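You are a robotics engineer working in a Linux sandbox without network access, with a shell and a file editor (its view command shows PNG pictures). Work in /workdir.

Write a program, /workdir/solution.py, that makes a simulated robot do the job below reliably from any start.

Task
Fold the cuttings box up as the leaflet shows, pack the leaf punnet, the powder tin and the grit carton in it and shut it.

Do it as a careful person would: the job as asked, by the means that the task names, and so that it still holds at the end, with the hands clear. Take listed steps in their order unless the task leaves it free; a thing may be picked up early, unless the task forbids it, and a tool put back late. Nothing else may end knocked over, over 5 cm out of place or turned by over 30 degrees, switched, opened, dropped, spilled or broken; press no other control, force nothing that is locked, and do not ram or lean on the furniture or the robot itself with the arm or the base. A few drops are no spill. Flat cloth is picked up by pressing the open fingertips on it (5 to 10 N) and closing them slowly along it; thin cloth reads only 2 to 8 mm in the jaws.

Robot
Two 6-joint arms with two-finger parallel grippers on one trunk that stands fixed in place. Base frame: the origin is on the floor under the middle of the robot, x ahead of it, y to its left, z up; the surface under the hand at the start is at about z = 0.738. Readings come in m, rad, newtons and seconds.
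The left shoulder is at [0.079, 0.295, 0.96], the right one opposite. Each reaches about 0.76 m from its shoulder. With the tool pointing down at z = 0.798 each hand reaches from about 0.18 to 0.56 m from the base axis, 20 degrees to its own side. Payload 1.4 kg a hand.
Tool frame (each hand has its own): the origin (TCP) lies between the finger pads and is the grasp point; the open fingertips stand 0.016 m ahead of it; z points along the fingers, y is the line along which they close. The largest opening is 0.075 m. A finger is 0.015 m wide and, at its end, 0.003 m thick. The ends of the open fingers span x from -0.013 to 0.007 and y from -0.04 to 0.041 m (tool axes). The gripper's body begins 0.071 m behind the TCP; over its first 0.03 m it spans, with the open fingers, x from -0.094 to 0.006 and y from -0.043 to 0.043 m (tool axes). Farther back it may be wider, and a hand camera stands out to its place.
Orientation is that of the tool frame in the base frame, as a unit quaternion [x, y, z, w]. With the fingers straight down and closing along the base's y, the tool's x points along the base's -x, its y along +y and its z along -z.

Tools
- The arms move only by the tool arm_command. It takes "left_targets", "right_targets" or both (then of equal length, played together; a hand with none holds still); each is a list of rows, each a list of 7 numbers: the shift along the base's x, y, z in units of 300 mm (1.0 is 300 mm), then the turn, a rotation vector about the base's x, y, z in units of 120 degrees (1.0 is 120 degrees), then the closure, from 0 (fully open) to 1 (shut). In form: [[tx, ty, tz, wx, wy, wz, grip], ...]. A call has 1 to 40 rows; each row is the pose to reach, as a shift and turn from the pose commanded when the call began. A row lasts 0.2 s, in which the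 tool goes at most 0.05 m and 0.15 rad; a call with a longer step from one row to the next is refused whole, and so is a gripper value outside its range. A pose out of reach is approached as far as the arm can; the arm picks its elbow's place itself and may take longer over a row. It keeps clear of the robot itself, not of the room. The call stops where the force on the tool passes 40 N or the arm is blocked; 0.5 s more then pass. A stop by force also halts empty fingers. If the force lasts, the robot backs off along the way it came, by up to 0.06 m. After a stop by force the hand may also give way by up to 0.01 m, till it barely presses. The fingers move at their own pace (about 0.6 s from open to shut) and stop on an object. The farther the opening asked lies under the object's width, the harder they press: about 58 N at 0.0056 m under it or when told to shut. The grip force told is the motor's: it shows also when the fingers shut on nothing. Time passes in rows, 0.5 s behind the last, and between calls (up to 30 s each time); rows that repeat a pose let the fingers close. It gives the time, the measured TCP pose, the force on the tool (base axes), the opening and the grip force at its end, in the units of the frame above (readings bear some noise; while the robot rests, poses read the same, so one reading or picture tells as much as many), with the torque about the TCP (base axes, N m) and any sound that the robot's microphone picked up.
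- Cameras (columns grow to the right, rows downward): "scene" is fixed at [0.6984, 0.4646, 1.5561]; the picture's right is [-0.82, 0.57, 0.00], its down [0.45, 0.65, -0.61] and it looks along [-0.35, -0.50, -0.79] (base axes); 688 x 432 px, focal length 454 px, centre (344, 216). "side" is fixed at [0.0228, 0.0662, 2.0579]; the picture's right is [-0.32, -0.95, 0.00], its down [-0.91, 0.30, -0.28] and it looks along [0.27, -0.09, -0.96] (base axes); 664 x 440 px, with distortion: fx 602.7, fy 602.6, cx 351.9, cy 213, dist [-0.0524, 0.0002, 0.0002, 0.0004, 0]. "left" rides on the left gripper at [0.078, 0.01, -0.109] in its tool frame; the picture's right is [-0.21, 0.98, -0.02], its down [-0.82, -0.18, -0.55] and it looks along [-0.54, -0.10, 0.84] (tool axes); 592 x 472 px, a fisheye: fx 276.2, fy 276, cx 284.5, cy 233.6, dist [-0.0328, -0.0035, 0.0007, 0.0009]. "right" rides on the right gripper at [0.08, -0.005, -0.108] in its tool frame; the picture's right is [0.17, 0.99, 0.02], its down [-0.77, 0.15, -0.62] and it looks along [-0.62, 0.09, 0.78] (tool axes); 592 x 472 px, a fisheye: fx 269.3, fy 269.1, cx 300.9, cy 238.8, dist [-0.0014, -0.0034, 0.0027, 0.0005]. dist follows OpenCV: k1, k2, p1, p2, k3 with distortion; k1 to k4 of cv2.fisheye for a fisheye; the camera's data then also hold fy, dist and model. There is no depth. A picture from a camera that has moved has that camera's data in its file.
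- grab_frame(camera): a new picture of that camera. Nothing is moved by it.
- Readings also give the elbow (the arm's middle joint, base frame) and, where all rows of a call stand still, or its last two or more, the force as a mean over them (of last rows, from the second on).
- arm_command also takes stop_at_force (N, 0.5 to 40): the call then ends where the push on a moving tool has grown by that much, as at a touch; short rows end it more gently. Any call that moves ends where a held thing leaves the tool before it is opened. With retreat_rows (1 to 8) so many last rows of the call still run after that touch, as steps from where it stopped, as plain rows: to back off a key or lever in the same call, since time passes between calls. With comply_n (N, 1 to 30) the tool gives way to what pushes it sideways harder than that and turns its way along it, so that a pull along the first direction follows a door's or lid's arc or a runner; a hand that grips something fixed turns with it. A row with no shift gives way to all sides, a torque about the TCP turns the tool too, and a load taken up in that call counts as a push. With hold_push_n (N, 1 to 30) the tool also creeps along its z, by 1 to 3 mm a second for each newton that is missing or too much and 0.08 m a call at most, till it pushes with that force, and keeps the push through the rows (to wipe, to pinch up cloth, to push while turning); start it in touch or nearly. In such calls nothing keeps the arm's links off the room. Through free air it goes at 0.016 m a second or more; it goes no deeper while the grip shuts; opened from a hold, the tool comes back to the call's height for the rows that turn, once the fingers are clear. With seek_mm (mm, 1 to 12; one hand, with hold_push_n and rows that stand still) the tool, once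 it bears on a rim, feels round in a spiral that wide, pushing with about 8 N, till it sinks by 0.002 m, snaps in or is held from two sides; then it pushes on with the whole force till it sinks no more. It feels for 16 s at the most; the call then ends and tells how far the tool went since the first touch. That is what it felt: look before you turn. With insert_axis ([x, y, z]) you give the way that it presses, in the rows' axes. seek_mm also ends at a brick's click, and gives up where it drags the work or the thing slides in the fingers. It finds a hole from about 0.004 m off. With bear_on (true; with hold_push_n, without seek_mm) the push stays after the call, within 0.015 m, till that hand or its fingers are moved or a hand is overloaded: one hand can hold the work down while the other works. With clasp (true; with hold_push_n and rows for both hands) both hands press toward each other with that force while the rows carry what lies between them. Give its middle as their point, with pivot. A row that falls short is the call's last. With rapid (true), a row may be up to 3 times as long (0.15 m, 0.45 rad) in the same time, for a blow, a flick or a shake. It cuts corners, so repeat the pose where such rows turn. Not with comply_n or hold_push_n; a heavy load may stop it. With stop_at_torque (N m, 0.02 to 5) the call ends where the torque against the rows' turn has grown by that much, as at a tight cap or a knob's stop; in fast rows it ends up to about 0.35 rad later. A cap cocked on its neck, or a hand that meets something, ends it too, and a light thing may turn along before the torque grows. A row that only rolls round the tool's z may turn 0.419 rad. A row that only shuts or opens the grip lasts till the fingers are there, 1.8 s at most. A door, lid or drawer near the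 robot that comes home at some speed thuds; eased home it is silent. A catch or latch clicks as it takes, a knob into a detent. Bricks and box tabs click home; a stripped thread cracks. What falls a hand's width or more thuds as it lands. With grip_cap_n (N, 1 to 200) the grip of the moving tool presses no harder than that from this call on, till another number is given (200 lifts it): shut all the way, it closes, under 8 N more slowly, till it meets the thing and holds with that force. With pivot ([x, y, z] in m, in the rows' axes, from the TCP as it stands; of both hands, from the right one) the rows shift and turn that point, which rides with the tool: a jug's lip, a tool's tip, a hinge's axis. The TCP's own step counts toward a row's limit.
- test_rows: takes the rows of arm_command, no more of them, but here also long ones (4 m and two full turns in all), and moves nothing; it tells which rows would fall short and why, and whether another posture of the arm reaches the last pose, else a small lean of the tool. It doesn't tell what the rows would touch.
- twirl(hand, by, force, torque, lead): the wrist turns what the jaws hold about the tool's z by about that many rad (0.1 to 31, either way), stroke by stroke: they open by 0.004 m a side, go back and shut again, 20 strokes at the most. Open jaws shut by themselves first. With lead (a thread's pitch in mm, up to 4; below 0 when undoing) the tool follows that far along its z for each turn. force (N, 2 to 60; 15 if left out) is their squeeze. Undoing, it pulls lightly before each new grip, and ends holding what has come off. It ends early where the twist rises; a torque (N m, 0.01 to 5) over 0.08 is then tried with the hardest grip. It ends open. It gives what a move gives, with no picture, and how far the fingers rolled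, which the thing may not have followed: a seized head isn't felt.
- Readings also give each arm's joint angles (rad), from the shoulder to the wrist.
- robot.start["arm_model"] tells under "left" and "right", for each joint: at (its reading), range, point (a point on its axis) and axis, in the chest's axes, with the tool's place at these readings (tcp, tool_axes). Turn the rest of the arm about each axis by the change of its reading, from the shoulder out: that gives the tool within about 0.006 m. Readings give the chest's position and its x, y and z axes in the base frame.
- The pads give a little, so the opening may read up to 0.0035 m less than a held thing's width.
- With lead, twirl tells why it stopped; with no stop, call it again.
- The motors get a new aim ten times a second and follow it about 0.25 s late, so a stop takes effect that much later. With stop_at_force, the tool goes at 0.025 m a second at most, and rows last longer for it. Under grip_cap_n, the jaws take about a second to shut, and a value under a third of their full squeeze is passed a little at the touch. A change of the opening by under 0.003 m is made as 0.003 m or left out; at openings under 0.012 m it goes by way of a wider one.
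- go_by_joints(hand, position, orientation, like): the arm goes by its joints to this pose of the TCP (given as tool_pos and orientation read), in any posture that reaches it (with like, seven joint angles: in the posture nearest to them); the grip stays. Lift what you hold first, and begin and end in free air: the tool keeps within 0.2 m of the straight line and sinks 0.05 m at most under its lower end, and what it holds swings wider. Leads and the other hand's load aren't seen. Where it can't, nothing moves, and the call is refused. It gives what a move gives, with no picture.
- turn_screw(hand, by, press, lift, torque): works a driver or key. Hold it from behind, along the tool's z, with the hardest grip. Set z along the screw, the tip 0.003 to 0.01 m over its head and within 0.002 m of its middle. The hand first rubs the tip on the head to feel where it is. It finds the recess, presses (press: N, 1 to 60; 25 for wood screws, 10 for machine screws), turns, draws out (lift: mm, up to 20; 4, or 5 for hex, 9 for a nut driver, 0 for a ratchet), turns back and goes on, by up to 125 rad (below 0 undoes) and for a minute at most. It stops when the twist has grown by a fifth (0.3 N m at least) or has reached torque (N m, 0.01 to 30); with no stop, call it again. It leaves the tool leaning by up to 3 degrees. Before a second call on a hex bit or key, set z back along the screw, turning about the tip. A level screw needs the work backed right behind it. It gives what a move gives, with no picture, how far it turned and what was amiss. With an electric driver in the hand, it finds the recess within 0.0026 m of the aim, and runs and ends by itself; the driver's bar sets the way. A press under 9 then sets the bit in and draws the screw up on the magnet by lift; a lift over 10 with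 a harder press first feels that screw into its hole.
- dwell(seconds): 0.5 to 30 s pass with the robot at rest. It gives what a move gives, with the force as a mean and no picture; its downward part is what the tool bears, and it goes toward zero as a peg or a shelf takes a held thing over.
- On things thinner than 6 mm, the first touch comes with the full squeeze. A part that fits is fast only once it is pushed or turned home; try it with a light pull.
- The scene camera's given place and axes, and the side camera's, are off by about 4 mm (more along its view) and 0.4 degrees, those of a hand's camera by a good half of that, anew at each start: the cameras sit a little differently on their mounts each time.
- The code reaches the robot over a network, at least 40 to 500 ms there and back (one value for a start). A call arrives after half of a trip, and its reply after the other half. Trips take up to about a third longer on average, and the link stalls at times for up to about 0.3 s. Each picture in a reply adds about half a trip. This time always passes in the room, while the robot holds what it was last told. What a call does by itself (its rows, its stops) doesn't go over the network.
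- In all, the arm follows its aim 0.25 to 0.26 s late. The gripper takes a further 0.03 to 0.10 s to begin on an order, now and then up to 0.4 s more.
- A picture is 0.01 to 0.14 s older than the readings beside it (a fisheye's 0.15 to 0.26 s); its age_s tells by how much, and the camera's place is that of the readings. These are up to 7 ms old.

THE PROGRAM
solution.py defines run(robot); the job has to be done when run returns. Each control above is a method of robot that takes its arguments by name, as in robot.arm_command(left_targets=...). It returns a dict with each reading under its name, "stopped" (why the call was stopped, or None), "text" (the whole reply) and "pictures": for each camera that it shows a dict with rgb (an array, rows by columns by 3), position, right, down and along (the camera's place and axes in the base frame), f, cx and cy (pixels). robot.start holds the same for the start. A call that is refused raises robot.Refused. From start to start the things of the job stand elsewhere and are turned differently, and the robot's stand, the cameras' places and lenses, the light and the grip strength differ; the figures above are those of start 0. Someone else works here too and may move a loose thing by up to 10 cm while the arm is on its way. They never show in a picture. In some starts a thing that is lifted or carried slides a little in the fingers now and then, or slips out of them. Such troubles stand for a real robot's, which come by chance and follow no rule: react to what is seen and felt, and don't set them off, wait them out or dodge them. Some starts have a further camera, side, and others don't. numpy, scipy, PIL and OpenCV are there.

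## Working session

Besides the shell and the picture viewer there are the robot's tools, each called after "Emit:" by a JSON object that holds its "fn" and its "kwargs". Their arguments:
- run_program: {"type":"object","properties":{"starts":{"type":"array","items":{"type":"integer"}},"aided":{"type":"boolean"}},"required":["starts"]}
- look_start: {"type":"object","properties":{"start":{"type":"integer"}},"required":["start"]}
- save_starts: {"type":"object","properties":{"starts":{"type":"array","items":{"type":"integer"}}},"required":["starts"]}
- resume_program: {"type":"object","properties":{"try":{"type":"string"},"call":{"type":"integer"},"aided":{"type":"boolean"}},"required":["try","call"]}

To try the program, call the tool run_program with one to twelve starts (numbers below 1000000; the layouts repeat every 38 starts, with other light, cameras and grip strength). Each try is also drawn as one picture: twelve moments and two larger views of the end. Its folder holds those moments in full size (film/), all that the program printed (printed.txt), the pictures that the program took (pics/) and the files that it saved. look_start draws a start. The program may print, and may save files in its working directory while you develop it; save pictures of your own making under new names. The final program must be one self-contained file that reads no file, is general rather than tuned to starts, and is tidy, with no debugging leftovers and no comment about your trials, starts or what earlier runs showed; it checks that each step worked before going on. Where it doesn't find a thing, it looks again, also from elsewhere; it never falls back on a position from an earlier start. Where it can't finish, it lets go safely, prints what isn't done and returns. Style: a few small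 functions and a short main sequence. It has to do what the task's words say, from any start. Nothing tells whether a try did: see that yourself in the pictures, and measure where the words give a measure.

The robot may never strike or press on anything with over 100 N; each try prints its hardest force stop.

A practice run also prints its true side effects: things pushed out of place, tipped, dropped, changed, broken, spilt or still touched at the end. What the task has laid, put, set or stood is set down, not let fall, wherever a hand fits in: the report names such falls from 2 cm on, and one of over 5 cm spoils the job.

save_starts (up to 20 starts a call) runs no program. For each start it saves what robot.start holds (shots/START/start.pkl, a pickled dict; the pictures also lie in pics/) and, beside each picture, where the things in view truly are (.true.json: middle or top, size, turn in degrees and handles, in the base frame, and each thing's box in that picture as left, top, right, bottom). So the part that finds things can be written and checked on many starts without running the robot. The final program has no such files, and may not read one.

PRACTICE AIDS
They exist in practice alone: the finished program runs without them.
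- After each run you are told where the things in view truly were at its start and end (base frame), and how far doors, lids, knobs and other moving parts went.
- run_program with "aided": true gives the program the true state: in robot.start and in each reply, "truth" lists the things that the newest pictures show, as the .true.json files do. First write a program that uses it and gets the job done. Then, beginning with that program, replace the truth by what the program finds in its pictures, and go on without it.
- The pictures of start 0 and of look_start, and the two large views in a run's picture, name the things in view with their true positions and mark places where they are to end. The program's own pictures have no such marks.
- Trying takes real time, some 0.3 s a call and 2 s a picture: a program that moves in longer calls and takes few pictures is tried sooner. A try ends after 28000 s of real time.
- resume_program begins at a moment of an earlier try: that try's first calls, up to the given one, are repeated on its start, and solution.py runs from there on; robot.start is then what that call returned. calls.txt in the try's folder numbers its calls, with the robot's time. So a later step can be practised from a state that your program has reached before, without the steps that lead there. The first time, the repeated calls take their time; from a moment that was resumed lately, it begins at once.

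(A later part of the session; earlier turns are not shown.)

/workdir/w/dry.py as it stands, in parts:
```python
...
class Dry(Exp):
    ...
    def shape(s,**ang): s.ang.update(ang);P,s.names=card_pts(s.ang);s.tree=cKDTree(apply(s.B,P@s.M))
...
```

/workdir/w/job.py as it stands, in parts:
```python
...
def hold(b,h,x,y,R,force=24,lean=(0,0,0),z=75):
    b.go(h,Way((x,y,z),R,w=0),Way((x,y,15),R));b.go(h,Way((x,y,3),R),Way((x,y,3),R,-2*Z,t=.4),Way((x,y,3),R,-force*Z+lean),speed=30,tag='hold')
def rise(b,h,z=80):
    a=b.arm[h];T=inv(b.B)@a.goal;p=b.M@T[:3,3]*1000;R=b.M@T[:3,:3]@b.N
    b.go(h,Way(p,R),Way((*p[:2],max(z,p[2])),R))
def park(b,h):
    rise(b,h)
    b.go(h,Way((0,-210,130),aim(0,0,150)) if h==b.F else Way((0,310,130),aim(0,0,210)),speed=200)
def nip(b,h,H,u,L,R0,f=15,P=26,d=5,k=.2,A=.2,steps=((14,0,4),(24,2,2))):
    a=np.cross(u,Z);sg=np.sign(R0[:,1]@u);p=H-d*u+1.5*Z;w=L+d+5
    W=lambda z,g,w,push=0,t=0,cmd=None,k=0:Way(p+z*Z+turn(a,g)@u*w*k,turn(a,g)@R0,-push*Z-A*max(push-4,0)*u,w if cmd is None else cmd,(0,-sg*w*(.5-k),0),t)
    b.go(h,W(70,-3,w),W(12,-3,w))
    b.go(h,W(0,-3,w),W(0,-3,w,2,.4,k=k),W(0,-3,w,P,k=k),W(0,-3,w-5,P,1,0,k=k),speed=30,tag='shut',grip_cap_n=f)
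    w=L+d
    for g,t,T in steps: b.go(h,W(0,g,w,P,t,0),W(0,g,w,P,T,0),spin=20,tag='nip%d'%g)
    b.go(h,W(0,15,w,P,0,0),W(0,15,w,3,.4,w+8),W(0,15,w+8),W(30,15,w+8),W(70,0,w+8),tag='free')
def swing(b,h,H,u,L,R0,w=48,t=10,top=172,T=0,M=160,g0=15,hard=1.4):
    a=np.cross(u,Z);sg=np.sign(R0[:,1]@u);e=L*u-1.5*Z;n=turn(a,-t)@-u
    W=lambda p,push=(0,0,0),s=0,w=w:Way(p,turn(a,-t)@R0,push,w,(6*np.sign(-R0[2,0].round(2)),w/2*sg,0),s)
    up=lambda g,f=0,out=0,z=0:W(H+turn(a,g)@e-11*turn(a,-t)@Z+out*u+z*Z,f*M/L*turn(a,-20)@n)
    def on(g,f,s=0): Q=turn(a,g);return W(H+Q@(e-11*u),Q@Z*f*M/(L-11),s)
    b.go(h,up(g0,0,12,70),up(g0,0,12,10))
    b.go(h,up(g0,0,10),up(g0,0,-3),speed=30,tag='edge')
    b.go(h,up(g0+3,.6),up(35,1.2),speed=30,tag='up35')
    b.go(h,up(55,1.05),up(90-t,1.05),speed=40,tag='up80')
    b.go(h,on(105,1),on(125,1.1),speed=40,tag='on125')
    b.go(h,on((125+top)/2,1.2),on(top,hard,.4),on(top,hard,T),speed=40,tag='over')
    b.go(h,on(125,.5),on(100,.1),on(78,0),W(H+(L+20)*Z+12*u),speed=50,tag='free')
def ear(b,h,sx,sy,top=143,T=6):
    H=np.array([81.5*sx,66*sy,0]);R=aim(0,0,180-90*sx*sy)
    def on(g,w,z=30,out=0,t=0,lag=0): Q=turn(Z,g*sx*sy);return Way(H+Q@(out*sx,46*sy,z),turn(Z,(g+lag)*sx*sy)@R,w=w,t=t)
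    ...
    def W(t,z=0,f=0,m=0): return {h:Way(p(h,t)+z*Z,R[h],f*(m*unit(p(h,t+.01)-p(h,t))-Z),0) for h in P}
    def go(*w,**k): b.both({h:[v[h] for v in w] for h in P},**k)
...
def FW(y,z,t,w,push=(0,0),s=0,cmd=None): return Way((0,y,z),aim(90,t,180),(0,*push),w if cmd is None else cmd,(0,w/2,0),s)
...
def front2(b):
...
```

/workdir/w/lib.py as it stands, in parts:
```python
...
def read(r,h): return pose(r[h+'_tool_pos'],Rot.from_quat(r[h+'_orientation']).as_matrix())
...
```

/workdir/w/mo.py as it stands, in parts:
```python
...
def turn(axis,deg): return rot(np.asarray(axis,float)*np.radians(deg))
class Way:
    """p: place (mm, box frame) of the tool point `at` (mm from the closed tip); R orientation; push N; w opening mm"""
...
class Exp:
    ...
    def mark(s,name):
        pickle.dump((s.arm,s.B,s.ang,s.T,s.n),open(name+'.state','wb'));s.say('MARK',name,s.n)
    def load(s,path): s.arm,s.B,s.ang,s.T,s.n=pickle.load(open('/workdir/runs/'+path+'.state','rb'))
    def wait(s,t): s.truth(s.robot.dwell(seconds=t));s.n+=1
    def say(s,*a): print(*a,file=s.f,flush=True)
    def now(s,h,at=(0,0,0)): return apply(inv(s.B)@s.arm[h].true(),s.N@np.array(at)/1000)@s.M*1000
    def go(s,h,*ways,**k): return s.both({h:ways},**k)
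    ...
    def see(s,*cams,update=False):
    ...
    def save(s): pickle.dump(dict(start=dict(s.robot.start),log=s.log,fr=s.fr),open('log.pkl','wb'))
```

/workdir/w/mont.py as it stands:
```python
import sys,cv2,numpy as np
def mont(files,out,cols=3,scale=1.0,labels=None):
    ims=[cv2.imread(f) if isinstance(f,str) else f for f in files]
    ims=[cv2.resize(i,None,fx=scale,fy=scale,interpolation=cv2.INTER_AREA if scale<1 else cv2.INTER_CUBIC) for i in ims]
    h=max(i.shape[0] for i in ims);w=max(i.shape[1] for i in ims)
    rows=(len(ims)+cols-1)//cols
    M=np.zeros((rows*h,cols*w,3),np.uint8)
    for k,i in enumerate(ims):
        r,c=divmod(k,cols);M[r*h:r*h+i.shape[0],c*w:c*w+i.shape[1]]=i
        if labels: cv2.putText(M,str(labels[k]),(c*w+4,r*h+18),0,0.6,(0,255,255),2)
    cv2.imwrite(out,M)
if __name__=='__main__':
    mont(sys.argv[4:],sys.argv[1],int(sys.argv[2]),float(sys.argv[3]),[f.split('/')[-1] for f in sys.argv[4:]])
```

```bash
cd /workdir && ./lg; ls runs/042*/pics | grep png | tr '\n' ' '
```

```text
== runs/042_start8/log.txt
100 edge r want [ 0 -173 4] off [ 3 1 -2] F [-4 -2 0] w 42.0 
101 under r want [ 0 -168 19] off [2 2 2] F [-1 -2 -1] w 42.1 front=5 top=3 inner=20
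102 lift r want [ 0 -141 62] off [ 2 -1 1] F [ 0 -1 -1] w 42.1 front=23 top=9 inner=29
103 lift r want [ 0 -92 74] off [1 0 1] F [-1 -2 1] w 42.1 front=63 top=7 inner=26 fearL=85 fearR=85
104 lift r want [ 0 -60 72] off [1 0 0] F [ 1 -2 2] w 42.1 front=90 inner=22 fearL=91 sideL=83 fearR=91 sideR=83
105 bend125 r want [ 0 -56 71] off [ 1 3 -1] F [-1 -5 5] w 42.1 front=92 top=13 inner=30 fearL=106 fearR=106
106 bend145 r want [ 0 -51 66] off [2 1 0] F [ 1 -4 7] w 42.0 top=22 inner=34 fearL=108 fearR=109
107 bend165 r want [ 0 -48 59] off [1 1 0] F [ 5 -6 9] w 41.9 top=44 fearL=106 fearR=107
108 bend185 r want [ 0 -47 51] off [ 0 -2 5] F [-3 2 10] w 41.9 top=53 fearL=102 fearR=102
111 box [ 1. -1. 1.] 2.0 0 fearR=101
MARK fbend 111
112 bend205 r want [ 0 -44 44] off [ 0 -6 9] F [ 1 1 12] w 41.7 front=91 top=59 sideL=84
113 bend225 r want [ 0 -48 37] off [ 0 -10 12] F [ 2 3 13] w 41.6 front=82 top=75 fearL=89 sideL=87 fearR=89 sideR=87
114 bend245 r want [ 0 -55 33] off [ 1 -4 16] F [ 1 6 13] w 41.4 top=76
117 box [ 1. -1. 1.] 2.0 0 
118 back r want [ 0 -50 115] off [-2 -1 3] F [ 0 0 -2] w 42.0 front=52 top=42 inner=17 fearL=84 sideL=84 fearR=84 sideR=86
121 box [ 1. -1. 1.] 2.0 0 
MARK flift 121
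MARK front 121
131_left.png 143_scene.png 144_right.png 145_left.png 149_scene.png 150_right.png 151_left.png 153_scene.png 154_right.png 155_left.png 
```

```bash
cd /workdir && cat > solution.py <<'EOF'
import sys;sys.path.insert(0,'/workdir/w')
from job import *
def run(robot):
    b=Exp(robot);F,K=b.F,b.K;b.load('042_start8/flift')
    b.go(F,FW(-160,110,30,42),FW(-160,28,60,58))
    front2(b);b.mark('front')
    b.save()
EOF
```

```text
(no output)
```

Emit:
{"fn": "resume_program", "kwargs": {"try": "042_start8", "call": 121, "aided": true}}

```text
start 8: the program ran to its end; ended at 349 s after 26 calls; force stops 0; side effects: none; picture: runs/043_start8/film.png
truly, at the start (base frame, m): cuttings box middle [0.362, 0.004, 0.738], turned 9.0 degrees; leaf punnet middle [0.302, 0.389, 0.747], turned -18.0 degrees; cuttings box inside top [0.362, 0.005, 0.739], turned 9.0 degrees; powder tin middle [0.399, -0.397, 0.747], turned -16.0 degrees; grit carton middle [0.509, 0.319, 0.746], turned 33.0 degrees; cuttings box left front ear middle [0.271, -0.107, 0.738], turned to -0.0 degrees (shut 90.0, open 0.0); cuttings box left side middle [0.256, -0.013, 0.738], turned to -0.0 degrees (shut 90.0, open 0.0); cuttings box front wall middle [0.377, -0.09, 0.738], turned to -0.0 degrees (shut 90.0, open 0.0); cuttings box lid middle [0.333, 0.186, 0.738], turned to 0.0 degrees (shut 90.0, open 0.0); cuttings box wall top middle [0.381, -0.118, 0.738], turned to -0.0 degrees (shut 90.0, open 0.0); cuttings box left lid wing middle [0.238, 0.174, 0.738], turned to 0.0 degrees (shut 90.0, open 0.0); cuttings box back wall middle [0.347, 0.097, 0.738], turned to -0.0 degrees (shut 90.0, open 0.0); cuttings box left back ear middle [0.241, 0.08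, 0.738], turned to 0.0 degrees (shut 90.0, open 0.0); cuttings box inner wall middle [0.386, -0.146, 0.738], turned to -0.0 degrees (shut 90.0, open 0.0); cuttings box lid flap middle [0.32, 0.27, 0.738], turned to 0.0 degrees (shut 90.0, open 0.0); cuttings box right lid wing middle [0.427, 0.204, 0.738], turned to 0.0 degrees (shut 90.0, open 0.0)
truly, at the end (base frame, m): cuttings box middle [0.377, -0.045, 0.738], turned 2.0 degrees; leaf punnet middle [0.302, 0.389, 0.747], turned -18.0 degrees; cuttings box inside top [0.377, -0.043, 0.739], turned 2.0 degrees; powder tin middle [0.399, -0.397, 0.747], turned -16.0 degrees; grit carton middle [0.509, 0.319, 0.746], turned 33.0 degrees; cuttings box lid flap middle [0.369, 0.224, 0.738], turned to 0.0 degrees (shut 90.0, open 0.0); cuttings box wall top middle [0.379, -0.144, 0.782], turned to 56.3 degrees (shut 90.0, open 0.0); cuttings box inner wall middle [0.379, -0.123, 0.8], turned to 34.0 degrees (shut 90.0, open 0.0); cuttings box front wall middle [0.379, -0.129, 0.758], turned to 52.3 degrees (shut 90.0, open 0.0); cuttings box left front ear middle [0.324, -0.115, 0.766], turned to 83.9 degrees (shut 90.0, open 0.0); cuttings box lid middle [0.372, 0.14, 0.738], turned to -0.1 degrees (shut 90.0, open 0.0); cuttings box right front ear middle [0.433, -0.112, 0.766], turned to 84.1 degrees (shut 90.0, open 0.0); cuttings box left lid wing middle [0.275, 0.14, 0.738], turned to 0.1 degrees (shut 90.0, open 0.0); cuttings box right lid wing middle [0.468, 0.145, 0.738], turned to 0.1 degrees (shut 90.0, open 0.0); cuttings box left side middle [0.293, -0.047, 0.763], turned to 84.5 degrees (shut 90.0, open 0.0); cuttings box right side middle [0.46, -0.042, 0.764], turned to 85.7 degrees (shut 90.0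, open 0.0)
truly, parts that move: cuttings box left front ear turns from 90 (shut) to 0 (open) degrees: -0 at the start, -0 to 107.6 on the way, 83.9 at the end; cuttings box left side turns from 90 (shut) to 0 (open) degrees: -0 at the start, -0 to 90.4 on the way, 84.5 at the end; cuttings box front wall turns from 90 (shut) to 0 (open) degrees: -0 at the start, -0 to 92.3 on the way, 52.3 at the end; cuttings box lid turns from 90 (shut) to 0 (open) degrees: 0 at the start, -0.1 to 0 on the way, -0.1 at the end; cuttings box wall top turns from 90 (shut) to 0 (open) degrees: -0 at the start, -1 to 98 on the way, 56.3 at the end; cuttings box left lid wing turns from 90 (shut) to 0 (open) degrees: 0 at the start, 0 to 0.1 on the way, 0.1 at the end; cuttings box back wall turns from 90 (shut) to 0 (open) degrees: -0 at the start, -0 to 0.1 on the way, 0 at the end; cuttings box left back ear turns from 90 (shut) to 0 (open) degrees: 0 at the start, 0 to 83.8 on the way, 83.7 at the end
```

```bash
cd /workdir && ./lg; ls runs/043*/pics | grep png | tr '\n' ' '
```

```text
== runs/043_start8/log.txt
123 fork r want [ 0 -100 36] off [1 1 1] F [-5 -3 -4] w 58.0 front=62 top=44 fearR=85 sideR=85
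124 fork r want [ 0 -79 33] off [1 0 1] F [-3 -1 0] w 58.1 front=75 top=48 inner=18 fearL=87 sideL=83 fearR=87
125 over r want [ 0 -77 33] off [1 5 2] F [ 0 -1 0] w 48.2 front=86 top=63 inner=24 fearL=95 fearR=91
126 over r want [ 0 -76 33] off [1 5 3] F [ 1 -2 4] w 44.1 front=91 top=66 inner=31 fearL=99 sideL=86 fearR=97
129 box [ 1. -1. 1.] 2.0 0 sideR=86
130 over r want [ 0 -74 33] off [1 4 3] F [ 3 -3 5] w 38.2 top=77 inner=37 fearL=94 sideL=88 fearR=94 sideR=88
131 down r want [ 0 -72 25] off [1 2 7] F [ 2 -2 6] w 26.7 top=97 inner=39 fearL=93 sideL=90 fearR=93 sideR=90
132 down r want [ 0 -70 16] off [ 1 1 13] F [-1 1 11] w 17.8 top=98 inner=59 fearL=92 fearR=92
135 box [ 1. -1. 1.] 2.0 0 
136 lock r want [ 0 -70 16] off [ 0 3 13] F [-1 0 7] w 17.1 top=97 inner=61 fearL=90 fearR=90
139 box [ 1. -1. 1.] 2.0 0 
140 free r want [ 0 -80 80] off [-2 0 3] F [-5 2 -1] w 28.1 front=52 top=56 inner=34 fearL=84 sideL=84 fearR=84 sideR=86
147 box [ 2. -1. 1.] 2.0 0 
MARK front 147
157_left.png 163_scene.png 164_right.png 165_left.png 169_scene.png 170_right.png 171_left.png 173_scene.png 174_right.png 175_left.png 181_scene.png 182_right.png 183_left.png 
```

```bash
cd /workdir
cat > solution.py <<'EOF'
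import sys;sys.path.insert(0,'/workdir/w')
from job import *
def run(robot):
    b=Exp(robot);F,K=b.F,b.K;arm=b.arm[F];b.load('042_start8/flift');b.arm[F]=arm;b.n=135;W=FW
    b.go(F,W(-70.5,28,0,18,(1,0),1),speed=30,tag='ease')
    b.go(F,W(-70.5,29,0,12,(1,2),3,0),speed=30,tag='lock',grip_cap_n=20)
    b.go(F,W(-70.5,30,0,10,(1,6),2,0),speed=30,tag='up');b.see('scene',F,K)
    b.go(F,W(-70.5,30,0,10,(0,0),2,0),speed=30,tag='more',grip_cap_n=40)
    b.go(F,W(-70.5,30,0,10,(0,-20),2,0),speed=30,tag='press');b.see('scene',F,K)
    b.go(F,W(-70.5,30,0,10,(0,0),0,0),W(-80,30,0,28,s=2),W(-80,80,0,28),tag='free')
    park(b,F);park(b,K);b.see('scene',F,K,update=True);b.mark('front')
    b.save()
EOF
```

```text
(no output)
```

Emit:
{"fn": "resume_program", "kwargs": {"try": "043_start8", "call": 135, "aided": true}}

```text
start 8: the program ran to its end; ended at 361 s after 19 calls; force stops 0; side effects: none; picture: runs/044_start8/film.png
truly, at the start (base frame, m): cuttings box middle [0.362, 0.004, 0.738], turned 9.0 degrees; leaf punnet middle [0.302, 0.389, 0.747], turned -18.0 degrees; cuttings box inside top [0.362, 0.005, 0.739], turned 9.0 degrees; powder tin middle [0.399, -0.397, 0.747], turned -16.0 degrees; grit carton middle [0.509, 0.319, 0.746], turned 33.0 degrees; cuttings box left front ear middle [0.271, -0.107, 0.738], turned to -0.0 degrees (shut 90.0, open 0.0); cuttings box left side middle [0.256, -0.013, 0.738], turned to -0.0 degrees (shut 90.0, open 0.0); cuttings box front wall middle [0.377, -0.09, 0.738], turned to -0.0 degrees (shut 90.0, open 0.0); cuttings box lid middle [0.333, 0.186, 0.738], turned to 0.0 degrees (shut 90.0, open 0.0); cuttings box wall top middle [0.381, -0.118, 0.738], turned to -0.0 degrees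 (shut 90.0, open 0.0); cuttings box left lid wing middle [0.238, 0.174, 0.738], turned to 0.0 degrees (shut 90.0, open 0.0); cuttings box back wall middle [0.347, 0.097, 0.738], turned to -0.0 degrees (shut 90.0, open 0.0); cuttings box left back ear middle [0.241, 0.08, 0.738], turned to 0.0 degrees (shut 90.0, open 0.0); cuttings box inner wall middle [0.386, -0.146, 0.738], turned to -0.0 degrees (shut 90.0, open 0.0); cuttings box lid flap middle [0.32, 0.27, 0.738], turned to 0.0 degrees (shut 90.0, open 0.0); cuttings box right lid wing middle [0.427, 0.204, 0.738], turned to 0.0 degrees (shut 90.0, open 0.0)
truly, at the end (base frame, m): cuttings box middle [0.377, -0.045, 0.738], turned 2.0 degrees; leaf punnet middle [0.302, 0.389, 0.747], turned -18.0 degrees; cuttings box inside top [0.377, -0.043, 0.739], turned 2.0 degrees; powder tin middle [0.399, -0.397, 0.747], turned -16.0 degrees; grit carton middle [0.509, 0.319, 0.746], turned 33.0 degrees; cuttings box wall top middle [0.379, -0.144, 0.782], turned to 56.9 degrees (shut 90.0, open 0.0); cuttings box inner wall middle [0.379, -0.122, 0.799], turned to 36.5 degrees (shut 90.0, open 0.0); cuttings box lid flap middle [0.369, 0.224, 0.738], turned to 0.0 degrees (shut 90.0, open 0.0); cuttings box front wall middle [0.379, -0.13, 0.758], turned to 52.3 degrees (shut 90.0, open 0.0); cuttings box left front ear middle [0.324, -0.115, 0.766], turned to 83.9 degrees (shut 90.0, open 0.0); cuttings box right front ear middle [0.433, -0.112, 0.766], turned to 84.1 degrees (shut 90.0, open 0.0); cuttings box lid middle [0.372, 0.139, 0.738], turned to -0.1 degrees (shut 90.0, open 0.0); cuttings box left lid wing middle [0.276, 0.14, 0.738], turned to 0.1 degrees (shut 90.0, open 0.0); cuttings box right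 lid wing middle [0.468, 0.145, 0.738], turned to 0.1 degrees (shut 90.0, open 0.0); cuttings box left side middle [0.293, -0.047, 0.763], turned to 84.5 degrees (shut 90.0, open 0.0); cuttings box right side middle [0.46, -0.042, 0.764], turned to 85.7 degrees (shut 90.0, open 0.0)
truly, parts that move: cuttings box left front ear turns from 90 (shut) to 0 (open) degrees: -0 at the start, -0 to 99.1 on the way, 83.9 at the end; cuttings box left side turns from 90 (shut) to 0 (open) degrees: -0 at the start, -0 to 90.4 on the way, 84.5 at the end; cuttings box front wall turns from 90 (shut) to 0 (open) degrees: -0 at the start, -0 to 90.8 on the way, 52.3 at the end; cuttings box lid turns from 90 (shut) to 0 (open) degrees: 0 at the start, -0.1 to 0 on the way, -0.1 at the end; cuttings box wall top turns from 90 (shut) to 0 (open) degrees: -0 at the start, -0 to 98 on the way, 56.9 at the end; cuttings box left lid wing turns from 90 (shut) to 0 (open) degrees: 0 at the start, 0 to 0.1 on the way, 0.1 at the end; cuttings box back wall turns from 90 (shut) to 0 (open) degrees: -0 at the start, -0 to 0.1 on the way, 0.1 at the end; cuttings box left back ear turns from 90 (shut) to 0 (open) degrees: 0 at the start, 0 to 83.8 on the way, 83.7 at the end
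```

```bash
cd /workdir && ./lg; ls runs/044*/pics | grep png | tr '\n' ' '
```

```text
== runs/044_start8/log.txt
136 ease r want [ 0 -70 28] off [1 2 0] F [ 0 -3 10] w 17.9 front=90 top=98 inner=59 fearL=90 sideL=90 fearR=90 sideR=90 bearR=84 bearL=84
137 lock r want [ 0 -70 29] off [1 4 0] F [-1 -1 7] w 17.4 top=97 inner=60
138 up r want [ 0 -70 30] off [ 0 5 -1] F [ 3 -2 4] w 17.2 
141 box [ 1. -1. 1.] 2.0 0 
142 more r want [ 0 -70 30] off [ 1 3 -2] F [ 5 -4 9] w 16.2 front=89 top=96 inner=64
143 press r want [ 0 -70 30] off [ 1 3 -5] F [ 1 -2 27] w 16.2 
146 box [ 2. -1. 1.] 2.0 0 
147 free r want [ 0 -80 80] off [ 0 1 -20] F [ 1 -1 0] w 28.1 front=66 top=65 inner=39 fearL=86 sideL=85 sideR=86
154 box [ 2. -1. 1.] 2.0 0 fearR=84
MARK front 154
174_left.png 178_scene.png 179_right.png 180_left.png 183_scene.png 184_right.png 185_left.png 191_scene.png 192_right.png 193_left.png 
```

```bash
cd /workdir && cat w/top.py; cat w/cal1.py; P=runs/044_start8/pics; python - <<'EOF'
import cv2,numpy as np
P='/workdir/runs/044_start8/pics/'
a=cv2.imread(P+'184_right.png')[20:320,200:500];b=cv2.imread(P+'185_left.png')[150:350,180:380];c=cv2.imread('/workdir/runs/037_start23/pics/113_right.png')[230:380,390:540]
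cv2.imwrite('/workdir/w/a.png',np.hstack([cv2.resize(i,(540,540),interpolation=cv2.INTER_CUBIC) for i in(a,b,c)]))
EOF
```

```text
from cam import *
from mont import mont
ims=[];S=[0,1,2,5,9,15,21,23,26,29,30,32,33,36,37]
for s in S:
    d,T=load(s);z=T['cuttings box']['centre'][2]
    x,y=np.mgrid[0.95:0.0:-0.0033,0.65:-0.65:-0.0033]
    best=None
    for c in('scene','side'):
        cam=d['pictures'][c];uv=project(cam,np.stack([x,y,0*x+z],-1)).astype(np.float32)
        im=cv2.remap(np.ascontiguousarray(cam['rgb'][...,::-1]),uv[...,0],uv[...,1],cv2.INTER_LINEAR)
        sat=im.max(2).astype(int)-im.min(2)
        if best is None: best,bs=im,sat
        else: best=np.where(((bs<18)&(sat>bs))[...,None],im,best)
    best=np.ascontiguousarray(best)
    for gx in np.arange(0.1,0.9,0.1):
        for gy in np.arange(-0.6,0.61,0.1): cv2.circle(best,(int((0.65-gy)/.0033),int((0.95-gx)/.0033)),2 if abs(gy)<.01 else 1,(255,255,0) if abs(gx-.3)>.01 else (0,0,255),-1)
    ims.append(best)
mont(ims,'a.png',5,1,S)
from lib import *
from cam import load,boxframe
import sys
np.set_printoptions(suppress=True,linewidth=200)
from mont import mont
out={}
for s in(0,8,23):
    L=pickle.load(open(f'/workdir/runs/004_start{s}/log.pkl','rb'));d,T=load(s);c,R=boxframe(T);B=pose(c,R)
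    ims=[]
    for e in L['log']:
        h=e['cam'];K=Kin(L['start'],h);C0=campose(e['pic']);Tr=read(e['r'],h);q=np.array(e['r'][h+'_joint angles'])[J]
        dbg={};C,n,sd=fit_flat(e['pic'],inv(B)@C0,dbg=dbg)
        Tt=B@C@inv(C0)@Tr
        dq=K.ik(Tt,q)-K.ik(Tr,q)
        if n>90:
            out.setdefault((s,h),[]).append((q,Tr,Tt,n,dbg))
            if s==0: print(s,h,n,round(sd,2),(gap(Tr,Tt)*[1e3,1e3,1e3,57.3,57.3,57.3]).round(1),np.degrees(dq).round(1),q.round(1))
        if dbg:
            im=e['pic']['rgb'][...,::-1].copy()
            for u,o,r in zip(dbg['uv'],dbg['ok'],dbg['res']): cv2.circle(im,tuple(int(x) for x in u),1,(0,255,0) if o and abs(r)<1.5 else (0,0,255),-1)
            ims.append(im)
    if s==0: mont(ims[::5][:8],'a.png',4,0.7)
pickle.dump(out,open('cal1.pkl','wb'))
```

View /workdir/w/a.png

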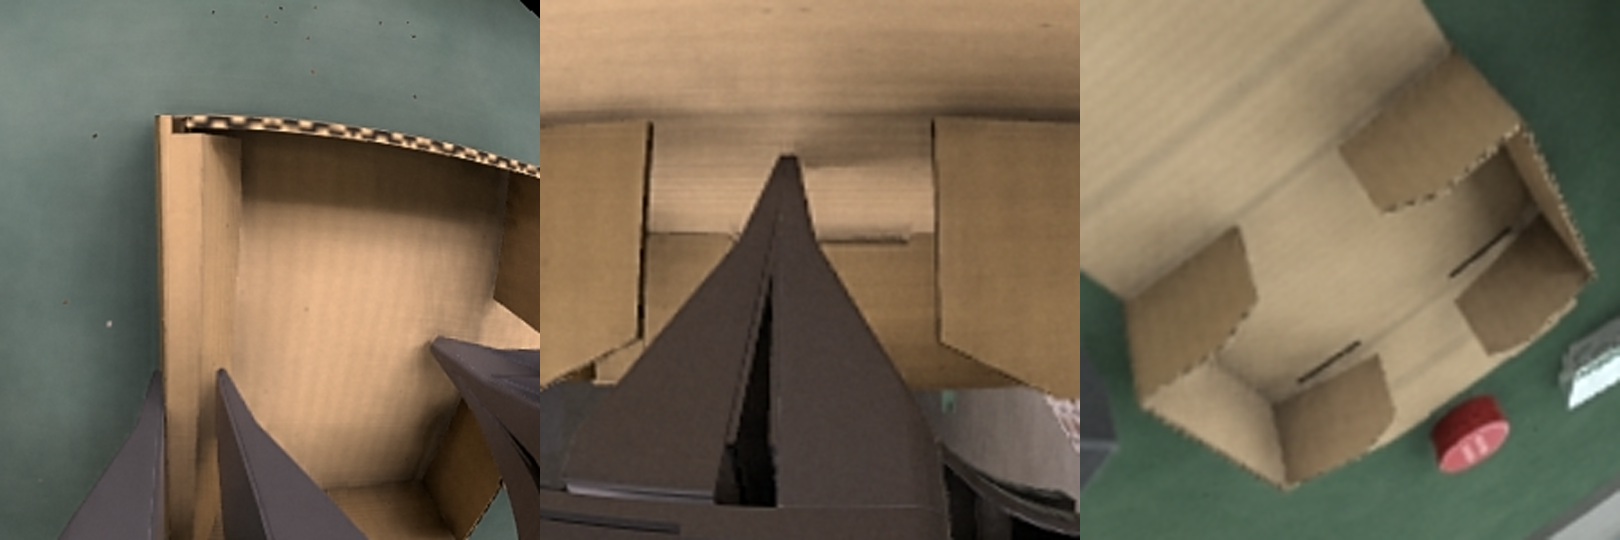

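```bash
cd /workdir && python - <<'EOF'
s=open('w/mo.py').read()
s=s.replace("""    def say(s,*a): print(*a,file=s.f,flush=True)""","""    def say(s,*a):
        print(*a,file=s.f,flush=True);os.makedirs('st',exist_ok=True);pickle.dump((s.arm,s.B,s.ang,s.T,s.n),open(f'st/{s.n}.state','wb'))""")
open('w/mo.py','w').write(s)
EOF
cat > solution.py <<'EOF'
import sys;sys.path.insert(0,'/workdir/w')
from job import *
def run(robot):
    b=Exp(robot);F,K=b.F,b.K;b.load('041_start8/flift');W=FW
    b.go(F,FW(-160,110,30,42),FW(-160,28,50,54))
    b.go(F,W(-125,32,50,54,(.3,0)),W(-100,34,50,54,(1,-.5)),speed=40,tag='fork')
    b.go(F,W(-79,33,45,54,(2,-1)),speed=30,tag='fork')
    b.go(F,W(-77,33,30,48,(1.5,-2)),speed=30,tag='over')
    b.go(F,W(-76,33,18,44,(1,-3)),speed=30,tag='over');b.see('scene',F,K)
    b.go(F,W(-74,33,5,38,(1,-3.5)),speed=30,tag='over')
    b.go(F,W(-72,28,0,30,(1,-3.5)),speed=30,tag='down')
    b.go(F,W(-70.5,28,0,20,(1,-1)),speed=30,tag='down');b.see('scene',F,K)
    b.go(F,W(-70.5,28,0,10,(0,0),3,0),speed=30,tag='lock',grip_cap_n=25);b.see('scene',F,K)
    b.go(F,W(-70.5,28,0,10,(0,0),2,0),speed=30,tag='more',grip_cap_n=40)
    b.go(F,W(-70.5,28,0,10,(0,-24),2,0),speed=30,tag='press');b.see('scene',F,K)
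    b.go(F,W(-70.5,28,0,10,(0,0),0,0),W(-80,30,0,28,s=2),W(-80,80,0,28),tag='free')
    park(b,F);park(b,K);b.see('scene',F,K,update=True);b.mark('front')
    b.save()
EOF
```

```text
(no output)
```

Emit:
{"fn": "resume_program", "kwargs": {"try": "041_start8", "call": 121, "aided": true}}

```text
start 8: the program ran to its end; ended at 353 s after 31 calls; force stops 0; side effects: none; picture: runs/045_start8/film.png
truly, at the start (base frame, m): cuttings box middle [0.362, 0.004, 0.738], turned 9.0 degrees; leaf punnet middle [0.302, 0.389, 0.747], turned -18.0 degrees; cuttings box inside top [0.362, 0.005, 0.739], turned 9.0 degrees; powder tin middle [0.399, -0.397, 0.747], turned -16.0 degrees; grit carton middle [0.509, 0.319, 0.746], turned 33.0 degrees; cuttings box left front ear middle [0.271, -0.107, 0.738], turned to -0.0 degrees (shut 90.0, open 0.0); cuttings box left side middle [0.256, -0.013, 0.738], turned to -0.0 degrees (shut 90.0, open 0.0); cuttings box front wall middle [0.377, -0.09, 0.738], turned to -0.0 degrees (shut 90.0, open 0.0); cuttings box lid middle [0.333, 0.186, 0.738], turned to 0.0 degrees (shut 90.0, open 0.0); cuttings box wall top middle [0.381, -0.118, 0.738], turned to -0.0 degrees (shut 90.0, open 0.0); cuttings box left lid wing middle [0.238, 0.174, 0.738], turned to 0.0 degrees (shut 90.0, open 0.0); cuttings box back wall middle [0.347, 0.097, 0.738], turned to -0.0 degrees (shut 90.0, open 0.0); cuttings box left back ear middle [0.241, 0.08, 0.738], turned to 0.0 degrees (shut 90.0, open 0.0); cuttings box inner wall middle [0.386, -0.146, 0.738], turned to -0.0 degrees (shut 90.0, open 0.0); cuttings box lid flap middle [0.32, 0.27, 0.738], turned to 0.0 degrees (shut 90.0, open 0.0); cuttings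 box right lid wing middle [0.427, 0.204, 0.738], turned to 0.0 degrees (shut 90.0, open 0.0)
truly, at the end (base frame, m): cuttings box middle [0.377, -0.045, 0.738], turned 2.0 degrees; leaf punnet middle [0.302, 0.389, 0.747], turned -18.0 degrees; cuttings box inside top [0.377, -0.043, 0.739], turned 2.0 degrees; powder tin middle [0.399, -0.397, 0.747], turned -16.0 degrees; grit carton middle [0.509, 0.319, 0.746], turned 33.0 degrees; cuttings box wall top middle [0.379, -0.146, 0.782], turned to 32.6 degrees (shut 90.0, open 0.0); cuttings box lid flap middle [0.369, 0.224, 0.738], turned to 0.0 degrees (shut 90.0, open 0.0); cuttings box inner wall middle [0.379, -0.123, 0.794], turned to 73.4 degrees (shut 90.0, open 0.0); cuttings box front wall middle [0.379, -0.13, 0.758], turned to 52.1 degrees (shut 90.0, open 0.0); cuttings box left front ear middle [0.324, -0.115, 0.766], turned to 83.9 degrees (shut 90.0, open 0.0); cuttings box lid middle [0.372, 0.139, 0.738], turned to -0.0 degrees (shut 90.0, open 0.0); cuttings box right front ear middle [0.433, -0.112, 0.766], turned to 84.1 degrees (shut 90.0, open 0.0); cuttings box left lid wing middle [0.276, 0.14, 0.738], turned to 0.1 degrees (shut 90.0, open 0.0); cuttings box right lid wing middle [0.468, 0.145, 0.738], turned to 0.1 degrees (shut 90.0, open 0.0); cuttings box left side middle [0.293, -0.047, 0.763], turned to 84.5 degrees (shut 90.0, open 0.0); cuttings box right side middle [0.46, -0.043, 0.764], turned to 85.7 degrees (shut 90.0, open 0.0)
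truly, parts that move: cuttings box left front ear turns from 90 (shut) to 0 (open) degrees: -0 at the start, -0 to 91.6 on the way, 83.9 at the end; cuttings box left side turns from 90 (shut) to 0 (open) degrees: -0 at the start, -0 to 87.8 on the way, 84.5 at the end; cuttings box front wall turns from 90 (shut) to 0 (open) degrees: -0 at the start, -0 to 90.6 on the way, 52.1 at the end; cuttings box lid turns from 90 (shut) to 0 (open) degrees: 0 at the start, 0 to 0 on the way, -0 at the end; cuttings box wall top turns from 90 (shut) to 0 (open) degrees: -0 at the start, -1 to 59.1 on the way, 32.6 at the end; cuttings box left lid wing turns from 90 (shut) to 0 (open) degrees: 0 at the start, 0 to 0.1 on the way, 0.1 at the end; cuttings box back wall turns from 90 (shut) to 0 (open) degrees: -0 at the start, -0 to -0 on the way, 0 at the end; cuttings box left back ear turns from 90 (shut) to 0 (open) degrees: 0 at the start, 0 to 83.8 on the way, 83.7 at the end
```

```bash
cd /workdir && ./lg; ls runs/045*/pics | grep png | tr '\n' ' '
```

```text
== runs/045_start8/log.txt
123 fork r want [ 0 -100 34] off [1 2 2] F [-2 -1 -1] w 54.0 front=64 inner=70 fearL=85 fearR=85 sideR=84
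124 fork r want [ 0 -79 33] off [1 0 1] F [ 1 -1 0] w 54.0 front=75 top=10 inner=76 fearL=87 sideL=83 fearR=87
125 over r want [ 0 -77 33] off [0 2 1] F [-4 -1 -1] w 48.2 front=82 top=12 inner=88 fearL=88 fearR=88
126 over r want [ 0 -76 33] off [ 0 3 -1] F [ 1 -1 1] w 44.1 front=84 top=14 inner=100
129 box [ 1. -1. 1.] 2.0 0 
130 over r want [ 0 -74 33] off [ 0 3 -2] F [ 2 -2 3] w 37.8 front=89 top=15 inner=111 fearL=90 sideL=84 fearR=90
131 down r want [ 0 -72 28] off [0 2 3] F [ 2 -2 4] w 30.0 top=20 inner=117 sideR=85
132 down r want [ 0 -70 28] off [-1 0 4] F [-6 4 1] w 20.4 top=28 inner=122 sideL=86 sideR=86
135 box [ 1. -1. 1.] 2.0 0 front=90 top=26 inner=126
136 lock r want [ 0 -70 28] off [-2 -1 4] F [-5 3 0] w 10.6 top=48 inner=124 sideL=87 sideR=87
139 box [ 1. -1. 1.] 2.0 0 top=52
140 more r want [ 0 -70 28] off [-1 -1 3] F [-1 1 1] w 8.3 top=57 inner=122
141 press r want [ 0 -70 28] off [ 0 -2 0] F [-2 3 22] w 8.3 top=59 inner=121
144 box [ 2. -1. 1.] 2.0 0 
145 free r want [ 0 -80 80] off [-2 -1 2] F [ 2 0 -2] w 28.1 front=52 top=33 inner=73 fearL=84 sideL=84 fearR=84 sideR=86
152 box [ 2. -1. 1.] 2.0 0 
MARK front 152
156_left.png 163_scene.png 164_right.png 165_left.png 169_scene.png 170_right.png 171_left.png 173_scene.png 174_right.png 175_left.png 178_scene.png 179_right.png 180_left.png 186_scene.png 187_right.png 188_left.png 
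```

```bash
cd /workdir && cat >> w/job.py <<'EOF'
def fork(g,r,t,push=(0,0),s=0,cmd=None,wall=-70.5):
    """inner tip at radius r, direction g from the wall's top; outer finger on the front wall"""
    c,n=np.cos(np.radians(t)),np.sin(np.radians(t));y,z=-66-r*np.cos(np.radians(g)),54+r*np.sin(np.radians(g))
    w=(y-wall)/c if t>0 else (y-wall)*c+(z-53)*n
    return Way((0,y,z),aim(90,t,180),(0,*push),w if cmd is None else cmd,(0,-w/2,0),s)
EOF
cat > solution.py <<'EOF'
import sys;sys.path.insert(0,'/workdir/w')
from job import *
def run(robot):
    b=Exp(robot);F,K=b.F,b.K;b.load('042_start8/flift');W=FW
    b.go(F,FW(-160,110,30,42),FW(-160,28,60,50))
    b.go(F,W(-125,32,60,50,(.3,0)),W(-100,36,60,50,(1,-.5)),speed=40,tag='fork')
    b.go(F,W(-79,33,58,50,(2,-1)),speed=30,tag='fork')
    b.go(F,fork(150,28,42,(1.5,-2),wall=-78),fork(175,28,30,(1,-3.5),wall=-77),speed=30,tag='over')
    b.go(F,fork(200,31,12,(1,-5),wall=-75),speed=30,tag='over')
    b.go(F,fork(220,38,-3,(1,-5),wall=-73),speed=30,tag='over')
    b.go(F,fork(238,45,-15,(0,-4),wall=-72),speed=30,tag='down');b.see('scene',F,K)
    b.go(F,fork(250,42,-15,(0,0),2,0),speed=30,tag='lock',grip_cap_n=15)
    b.go(F,fork(262,39,-12,(0,0),2,0),speed=30,tag='lock',grip_cap_n=30)
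    b.go(F,fork(262,37,0,(0,0),2,0),speed=30,tag='lock',grip_cap_n=30);b.see('scene',F,K)
    b.go(F,fork(262,37,0,(0,0),2,0),speed=30,tag='more',grip_cap_n=200)
    b.go(F,fork(262,37,0,(0,-10),2,0),speed=30,tag='less',grip_cap_n=8)
    b.go(F,W(-76,18,0,20,s=2),W(-80,80,0,28),tag='free')
    park(b,F);park(b,K);b.see('scene',F,K,update=True);b.mark('front')
    b.save()
EOF
```

```text
(no output)
```

Emit:
{"fn": "resume_program", "kwargs": {"try": "042_start8", "call": 121, "aided": true}}

```text
start 8: the program ran to its end; ended at 357 s after 26 calls; force stops 0; side effects: none; picture: runs/046_start8/film.png
truly, at the start (base frame, m): cuttings box middle [0.362, 0.004, 0.738], turned 9.0 degrees; leaf punnet middle [0.302, 0.389, 0.747], turned -18.0 degrees; cuttings box inside top [0.362, 0.005, 0.739], turned 9.0 degrees; powder tin middle [0.399, -0.397, 0.747], turned -16.0 degrees; grit carton middle [0.509, 0.319, 0.746], turned 33.0 degrees; cuttings box left front ear middle [0.271, -0.107, 0.738], turned to -0.0 degrees (shut 90.0, open 0.0); cuttings box left side middle [0.256, -0.013, 0.738], turned to -0.0 degrees (shut 90.0, open 0.0); cuttings box front wall middle [0.377, -0.09, 0.738], turned to -0.0 degrees (shut 90.0, open 0.0); cuttings box lid middle [0.333, 0.186, 0.738], turned to 0.0 degrees (shut 90.0, open 0.0); cuttings box wall top middle [0.381, -0.118, 0.738], turned to -0.0 degrees (shut 90.0, open 0.0); cuttings box left lid wing middle [0.238, 0.174, 0.738], turned to 0.0 degrees (shut 90.0, open 0.0); cuttings box back wall middle [0.347, 0.097, 0.738], turned to -0.0 degrees (shut 90.0, open 0.0); cuttings box left back ear middle [0.241, 0.08, 0.738], turned to 0.0 degrees (shut 90.0, open 0.0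); cuttings box inner wall middle [0.386, -0.146, 0.738], turned to -0.0 degrees (shut 90.0, open 0.0); cuttings box lid flap middle [0.32, 0.27, 0.738], turned to 0.0 degrees (shut 90.0, open 0.0); cuttings box right lid wing middle [0.427, 0.204, 0.738], turned to 0.0 degrees (shut 90.0, open 0.0)
truly, at the end (base frame, m): cuttings box middle [0.377, -0.045, 0.738], turned 2.0 degrees; leaf punnet middle [0.302, 0.389, 0.747], turned -18.0 degrees; cuttings box inside top [0.377, -0.043, 0.739], turned 2.0 degrees; powder tin middle [0.399, -0.397, 0.747], turned -16.0 degrees; grit carton middle [0.509, 0.319, 0.746], turned 33.0 degrees; cuttings box lid flap middle [0.369, 0.224, 0.738], turned to 0.0 degrees (shut 90.0, open 0.0); cuttings box wall top middle [0.378, -0.111, 0.79], turned to 80.0 degrees (shut 90.0, open 0.0); cuttings box front wall middle [0.379, -0.114, 0.764], turned to 89.5 degrees (shut 90.0, open 0.0); cuttings box inner wall middle [0.378, -0.107, 0.765], turned to 99.0 degrees (shut 90.0, open 0.0); cuttings box lid middle [0.372, 0.139, 0.738], turned to -0.0 degrees (shut 90.0, open 0.0); cuttings box left front ear middle [0.326, -0.112, 0.763], turned to 89.6 degrees (shut 90.0, open 0.0); cuttings box left lid wing middle [0.275, 0.14, 0.738], turned to 0.1 degrees (shut 90.0, open 0.0); cuttings box right lid wing middle [0.468, 0.145, 0.738], turned to 0.1 degrees (shut 90.0, open 0.0); cuttings box left side middle [0.295, -0.047, 0.764], turned to 90.0 degrees (shut 90.0, open 0.0); cuttings box right side middle [0.458, -0.043, 0.764], turned to 90.0 degrees (shut 90.0, open 0.0); cuttings box back wall middle [0.374, 0.05, 0.738], turned to 0.0 degrees (shut 90.0, open 0.0)
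truly, parts that move: cuttings box left front ear turns from 90 (shut) to 0 (open) degrees: -0 at the start, -0 to 95.4 on the way, 89.6 at the end; cuttings box left side turns from 90 (shut) to 0 (open) degrees: -0 at the start, -0 to 90.3 on the way, 90 at the end; cuttings box front wall turns from 90 (shut) to 0 (open) degrees: -0 at the start, -0 to 90.6 on the way, 89.5 at the end; cuttings box lid turns from 90 (shut) to 0 (open) degrees: 0 at the start, 0 to 0 on the way, -0 at the end; cuttings box wall top turns from 90 (shut) to 0 (open) degrees: -0 at the start, -0 to 97.7 on the way, 80 at the end; cuttings box left lid wing turns from 90 (shut) to 0 (open) degrees: 0 at the start, 0 to 0.1 on the way, 0.1 at the end; cuttings box back wall turns from 90 (shut) to 0 (open) degrees: -0 at the start, -0 to -0 on the way, 0 at the end; cuttings box left back ear turns from 90 (shut) to 0 (open) degrees: 0 at the start, 0 to 83.8 on the way, 83.8 at the end
```

```bash
cd /workdir && ./lg; ls runs/046*/pics | grep png | tr '\n' ' '
```

```text
== runs/046_start8/log.txt
123 fork r want [ 0 -100 36] off [2 1 1] F [4 0 2] w 50.0 front=62 top=43 fearR=85 sideR=85
124 fork r want [ 0 -79 33] off [1 1 1] F [-2 -1 0] w 50.1 front=76 top=49 inner=18 fearL=87 sideL=83 fearR=87
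125 over r want [ 0 -38 56] off [2 1 1] F [ 5 -2 2] w 45.2 front=83 top=67 inner=26 fearL=95 fearR=91
126 over r want [ 0 -37 43] off [ 2 2 -2] F [ 1 -1 3] w 39.3 front=91 top=81 inner=32 fearL=94 sideL=88 fearR=94 sideR=88
127 over r want [ 0 -37 30] off [ 2 3 -2] F [ 3 -3 4] w 36.4 top=97 inner=34 fearL=92 sideL=90 fearR=92 sideR=90
128 down r want [ 0 -42 16] off [1 3 1] F [ 3 -1 4] w 37.7 top=98 inner=48 fearL=91 fearR=91
131 box [ 1. -1. 1.] 2.0 0 
132 lock r want [ 0 -52 15] off [0 1 4] F [0 2 3] w 28.4 top=96 inner=61
133 lock r want [ 0 -61 15] off [1 1 7] F [-4 0 3] w 12.5 top=69 inner=111
134 lock r want [ 0 -61 17] off [ 0 -1 6] F [-2 0 2] w 8.7 top=68 inner=112 fearL=90
137 box [ 2. -1. 1.] 2.0 0 
138 more r want [ 0 -61 17] off [ 0 -1 6] F [-1 1 3] w 8.3 
 call 139 ['heard: click, click']
139 less r want [ 0 -61 17] off [ 0 -2 3] F [-3 3 10] w 9.2 front=90 top=80 inner=100
140 free r want [ 0 -80 80] off [-2 0 2] F [-5 2 -2] w 28.3 inner=99
147 box [ 2. -1. 1.] 2.0 0 
MARK front 147
158_left.png 166_scene.png 167_right.png 168_left.png 172_scene.png 173_right.png 174_left.png 183_scene.png 184_right.png 185_left.png 
```

```bash
cd /workdir
python - <<'EOF'
s=open('w/job.py').read()
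s=s.replace("""    b.go(h,on(105,1),on(125,1.1),speed=40,tag='on125')
    b.go(h,on((125+top)/2,1.2),on(top,hard,.4),on(top,hard,T),speed=40,tag='over')
    b.go(h,on(125,.5),on(100,.1),on(78,0),W(H+(L+20)*Z+12*u),speed=50,tag='free')
""","""    b.go(h,*[on(g,1.1) for g in range(100,top-10,20)],on(top,hard,.4),on(top,hard,T),speed=40,tag='over')
    b.go(h,on(top*.85,.5),on(top*.68,.1),on(top*.53,0),W(H+turn(a,top*.5)@e+15*Z+8*u),speed=50,tag='free')
""")
s+='''def wings(b):
    F,K=b.F,b.K
    for sx in(1,-1): nip(b,K,np.array([77*sx,200,1.5]),sx*X,43,aim(0,0,270))
    nip(b,K,np.array([0,248,1.5]),Y,43,aim(0,0,180));b.see('scene',K,update=True)
    b.go(K,Way((0,300,100),aim(-90,20,270)))
    for sx in(-1,1):
        hold(b,F,-35*sx,150,aim(90,45,150))
        swing(b,K,np.array([77*sx,205,1.5]),sx*X,43,aim(-90,20,270),t=5 if sx<0 else 15,top=168,T=2,M=120,hard=1.6);rise(b,K,80);b.see(K,update=True)
        rise(b,F,70)
    b.go(K,Way((0,310,100),aim(-90,15,180)))
    hold(b,F,0,160,aim(90,45,180))
    swing(b,K,np.array([0,248,1.5]),Y,43,aim(0,0,180),t=15,top=102,T=2,M=130,hard=1)
    park(b,F);park(b,K);b.see('scene',F,K,update=True)
'''
open('w/job.py','w').write(s)
EOF
cat > w/t.py <<'EOF'
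from dry import *
from job import *
b=Dry();F,K=b.F,b.K
b.shape(sideL=90,sideR=90,fearL=90,fearR=90,bearL=85,bearR=85,front=90,top=80,inner=100,wingL=95,wingR=95);wings(b)
EOF
cd w; python t.py | grep -vE "^(nip|shut)"
```

```text
       K arms  237  j4   33  xmin 0.227 card   1 wingR[ -7 -26 -30]
free   K arms  222  j4   41  xmin 0.228 card   1 wingR[ -7 -10 -30]
       K arms  220  j4   24  xmin 0.241 card   1 wingL[ -7  26 -30]
free   K arms  222  j4   29  xmin 0.383 card   1 wingL[ -7  10 -30]
       K arms  246  j4   29  xmin 0.282 card  12 flap[ -7 -26   0]
free   K arms  277  j4   42  xmin 0.282 card   7 flap[-7  2  0]
       K arms  350  j6   33  xmin 0.325 card  73 wingR[ 6 30  0]
       F arms  145  j4   32  xmin 0.250 card   6 sideR[  66   20 -112]
hold   F arms  149  j5   56  xmin 0.250 card   1 sideR[  66   20 -112]
       K arms   41  j4   29  xmin 0.341 card   2 wingL[  6  33 -25]
edge   K arms   26  j4   41  xmin 0.429 card   1 wingL[-10  24 -10]
up35   K arms   27  j4   38  xmin 0.427 card   1 wingL[-28  24 -25]
up80   K arms   14  j4   39  xmin 0.396 card  11 wingL[-15 -24 -10]
over   K arms    3  j4   41  xmin 0.360 card   5 wingL[-15 -29 -10]
free   K arms    4  j4   38  xmin 0.364 card   4 wingL[-15 -29 -10]
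       K arms   25  j4   35  xmin 0.405 card  23 wingL[  6 -24   0]
       F arms    8  j5   56  xmin 0.250 card   1 sideR[  66   20 -112]
       F arms    2  j5   53  xmin 0.262 card   3 bearL[ -9  43 -87]
hold   F arms   25  j2   50  xmin 0.320 card   1 bearL[  6  27 -87]
       K arms   27  j3   17  xmin 0.194 card   5 wingR[  6 -26   0]
edge   K arms  147  j3   17  xmin 0.196 card   1 wingR[ -5 -24  -5]
up35   K arms  147  j3   20  xmin 0.207 card   1 wingR[  6 -24 -20]
up80   K arms  126  j3   23  xmin 0.217 card  11 wingR[-10 -24 -10]
over   K arms   53  j3   29  xmin 0.243 card   2 wingR[-15  29 -10]
free   K arms   57  j3   28  xmin 0.238 card   2 wingR[  0  32 -20]
       K arms  123  j3   28  xmin 0.238 card  23 wingR[ 6 24  0]
       F arms  123  j5   53  xmin 0.320 card   1 bearL[  6  27 -87]
       K arms  126  j3   32  xmin 0.249 card  33 wingR[ 6 24  0]
       F arms  193  j5   54  xmin 0.282 card   1 bearL[-56  43 -87]
hold   F arms  195  j2   53  xmin 0.282 card   1 bearL[-56  43 -87]
       K arms  160  j4   40  xmin 0.282 card  22 flap[-7 24  0]
edge   K arms  155  j4   58  xmin 0.282 card  11 flap[-7 24  0]
up35   K arms  149  j4   56  xmin 0.282 card  14 lid[ 6 24  0]
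up80   K arms  122  j4   54  xmin 0.282 card  31 lid[ 6 24  0]
over   K arms   49  j4   54  xmin 0.282 card  43 lid[ 6 24  0]
free   K arms   56  j4   49  xmin 0.282 card  37 lid[ 6 24  0]
       F arms  146  j5   54  xmin 0.282 card   0 bearL[-56  43 -87]
       F arms  154  j4   31  xmin 0.283 card  54 bearL[-20   6 -15]
       K arms  393  j4   45  xmin 0.282 card  47 flap[ -7 -26   0]
       K arms  374  j4   32  xmin 0.355 card  81 flap[  6 -26   0]
```

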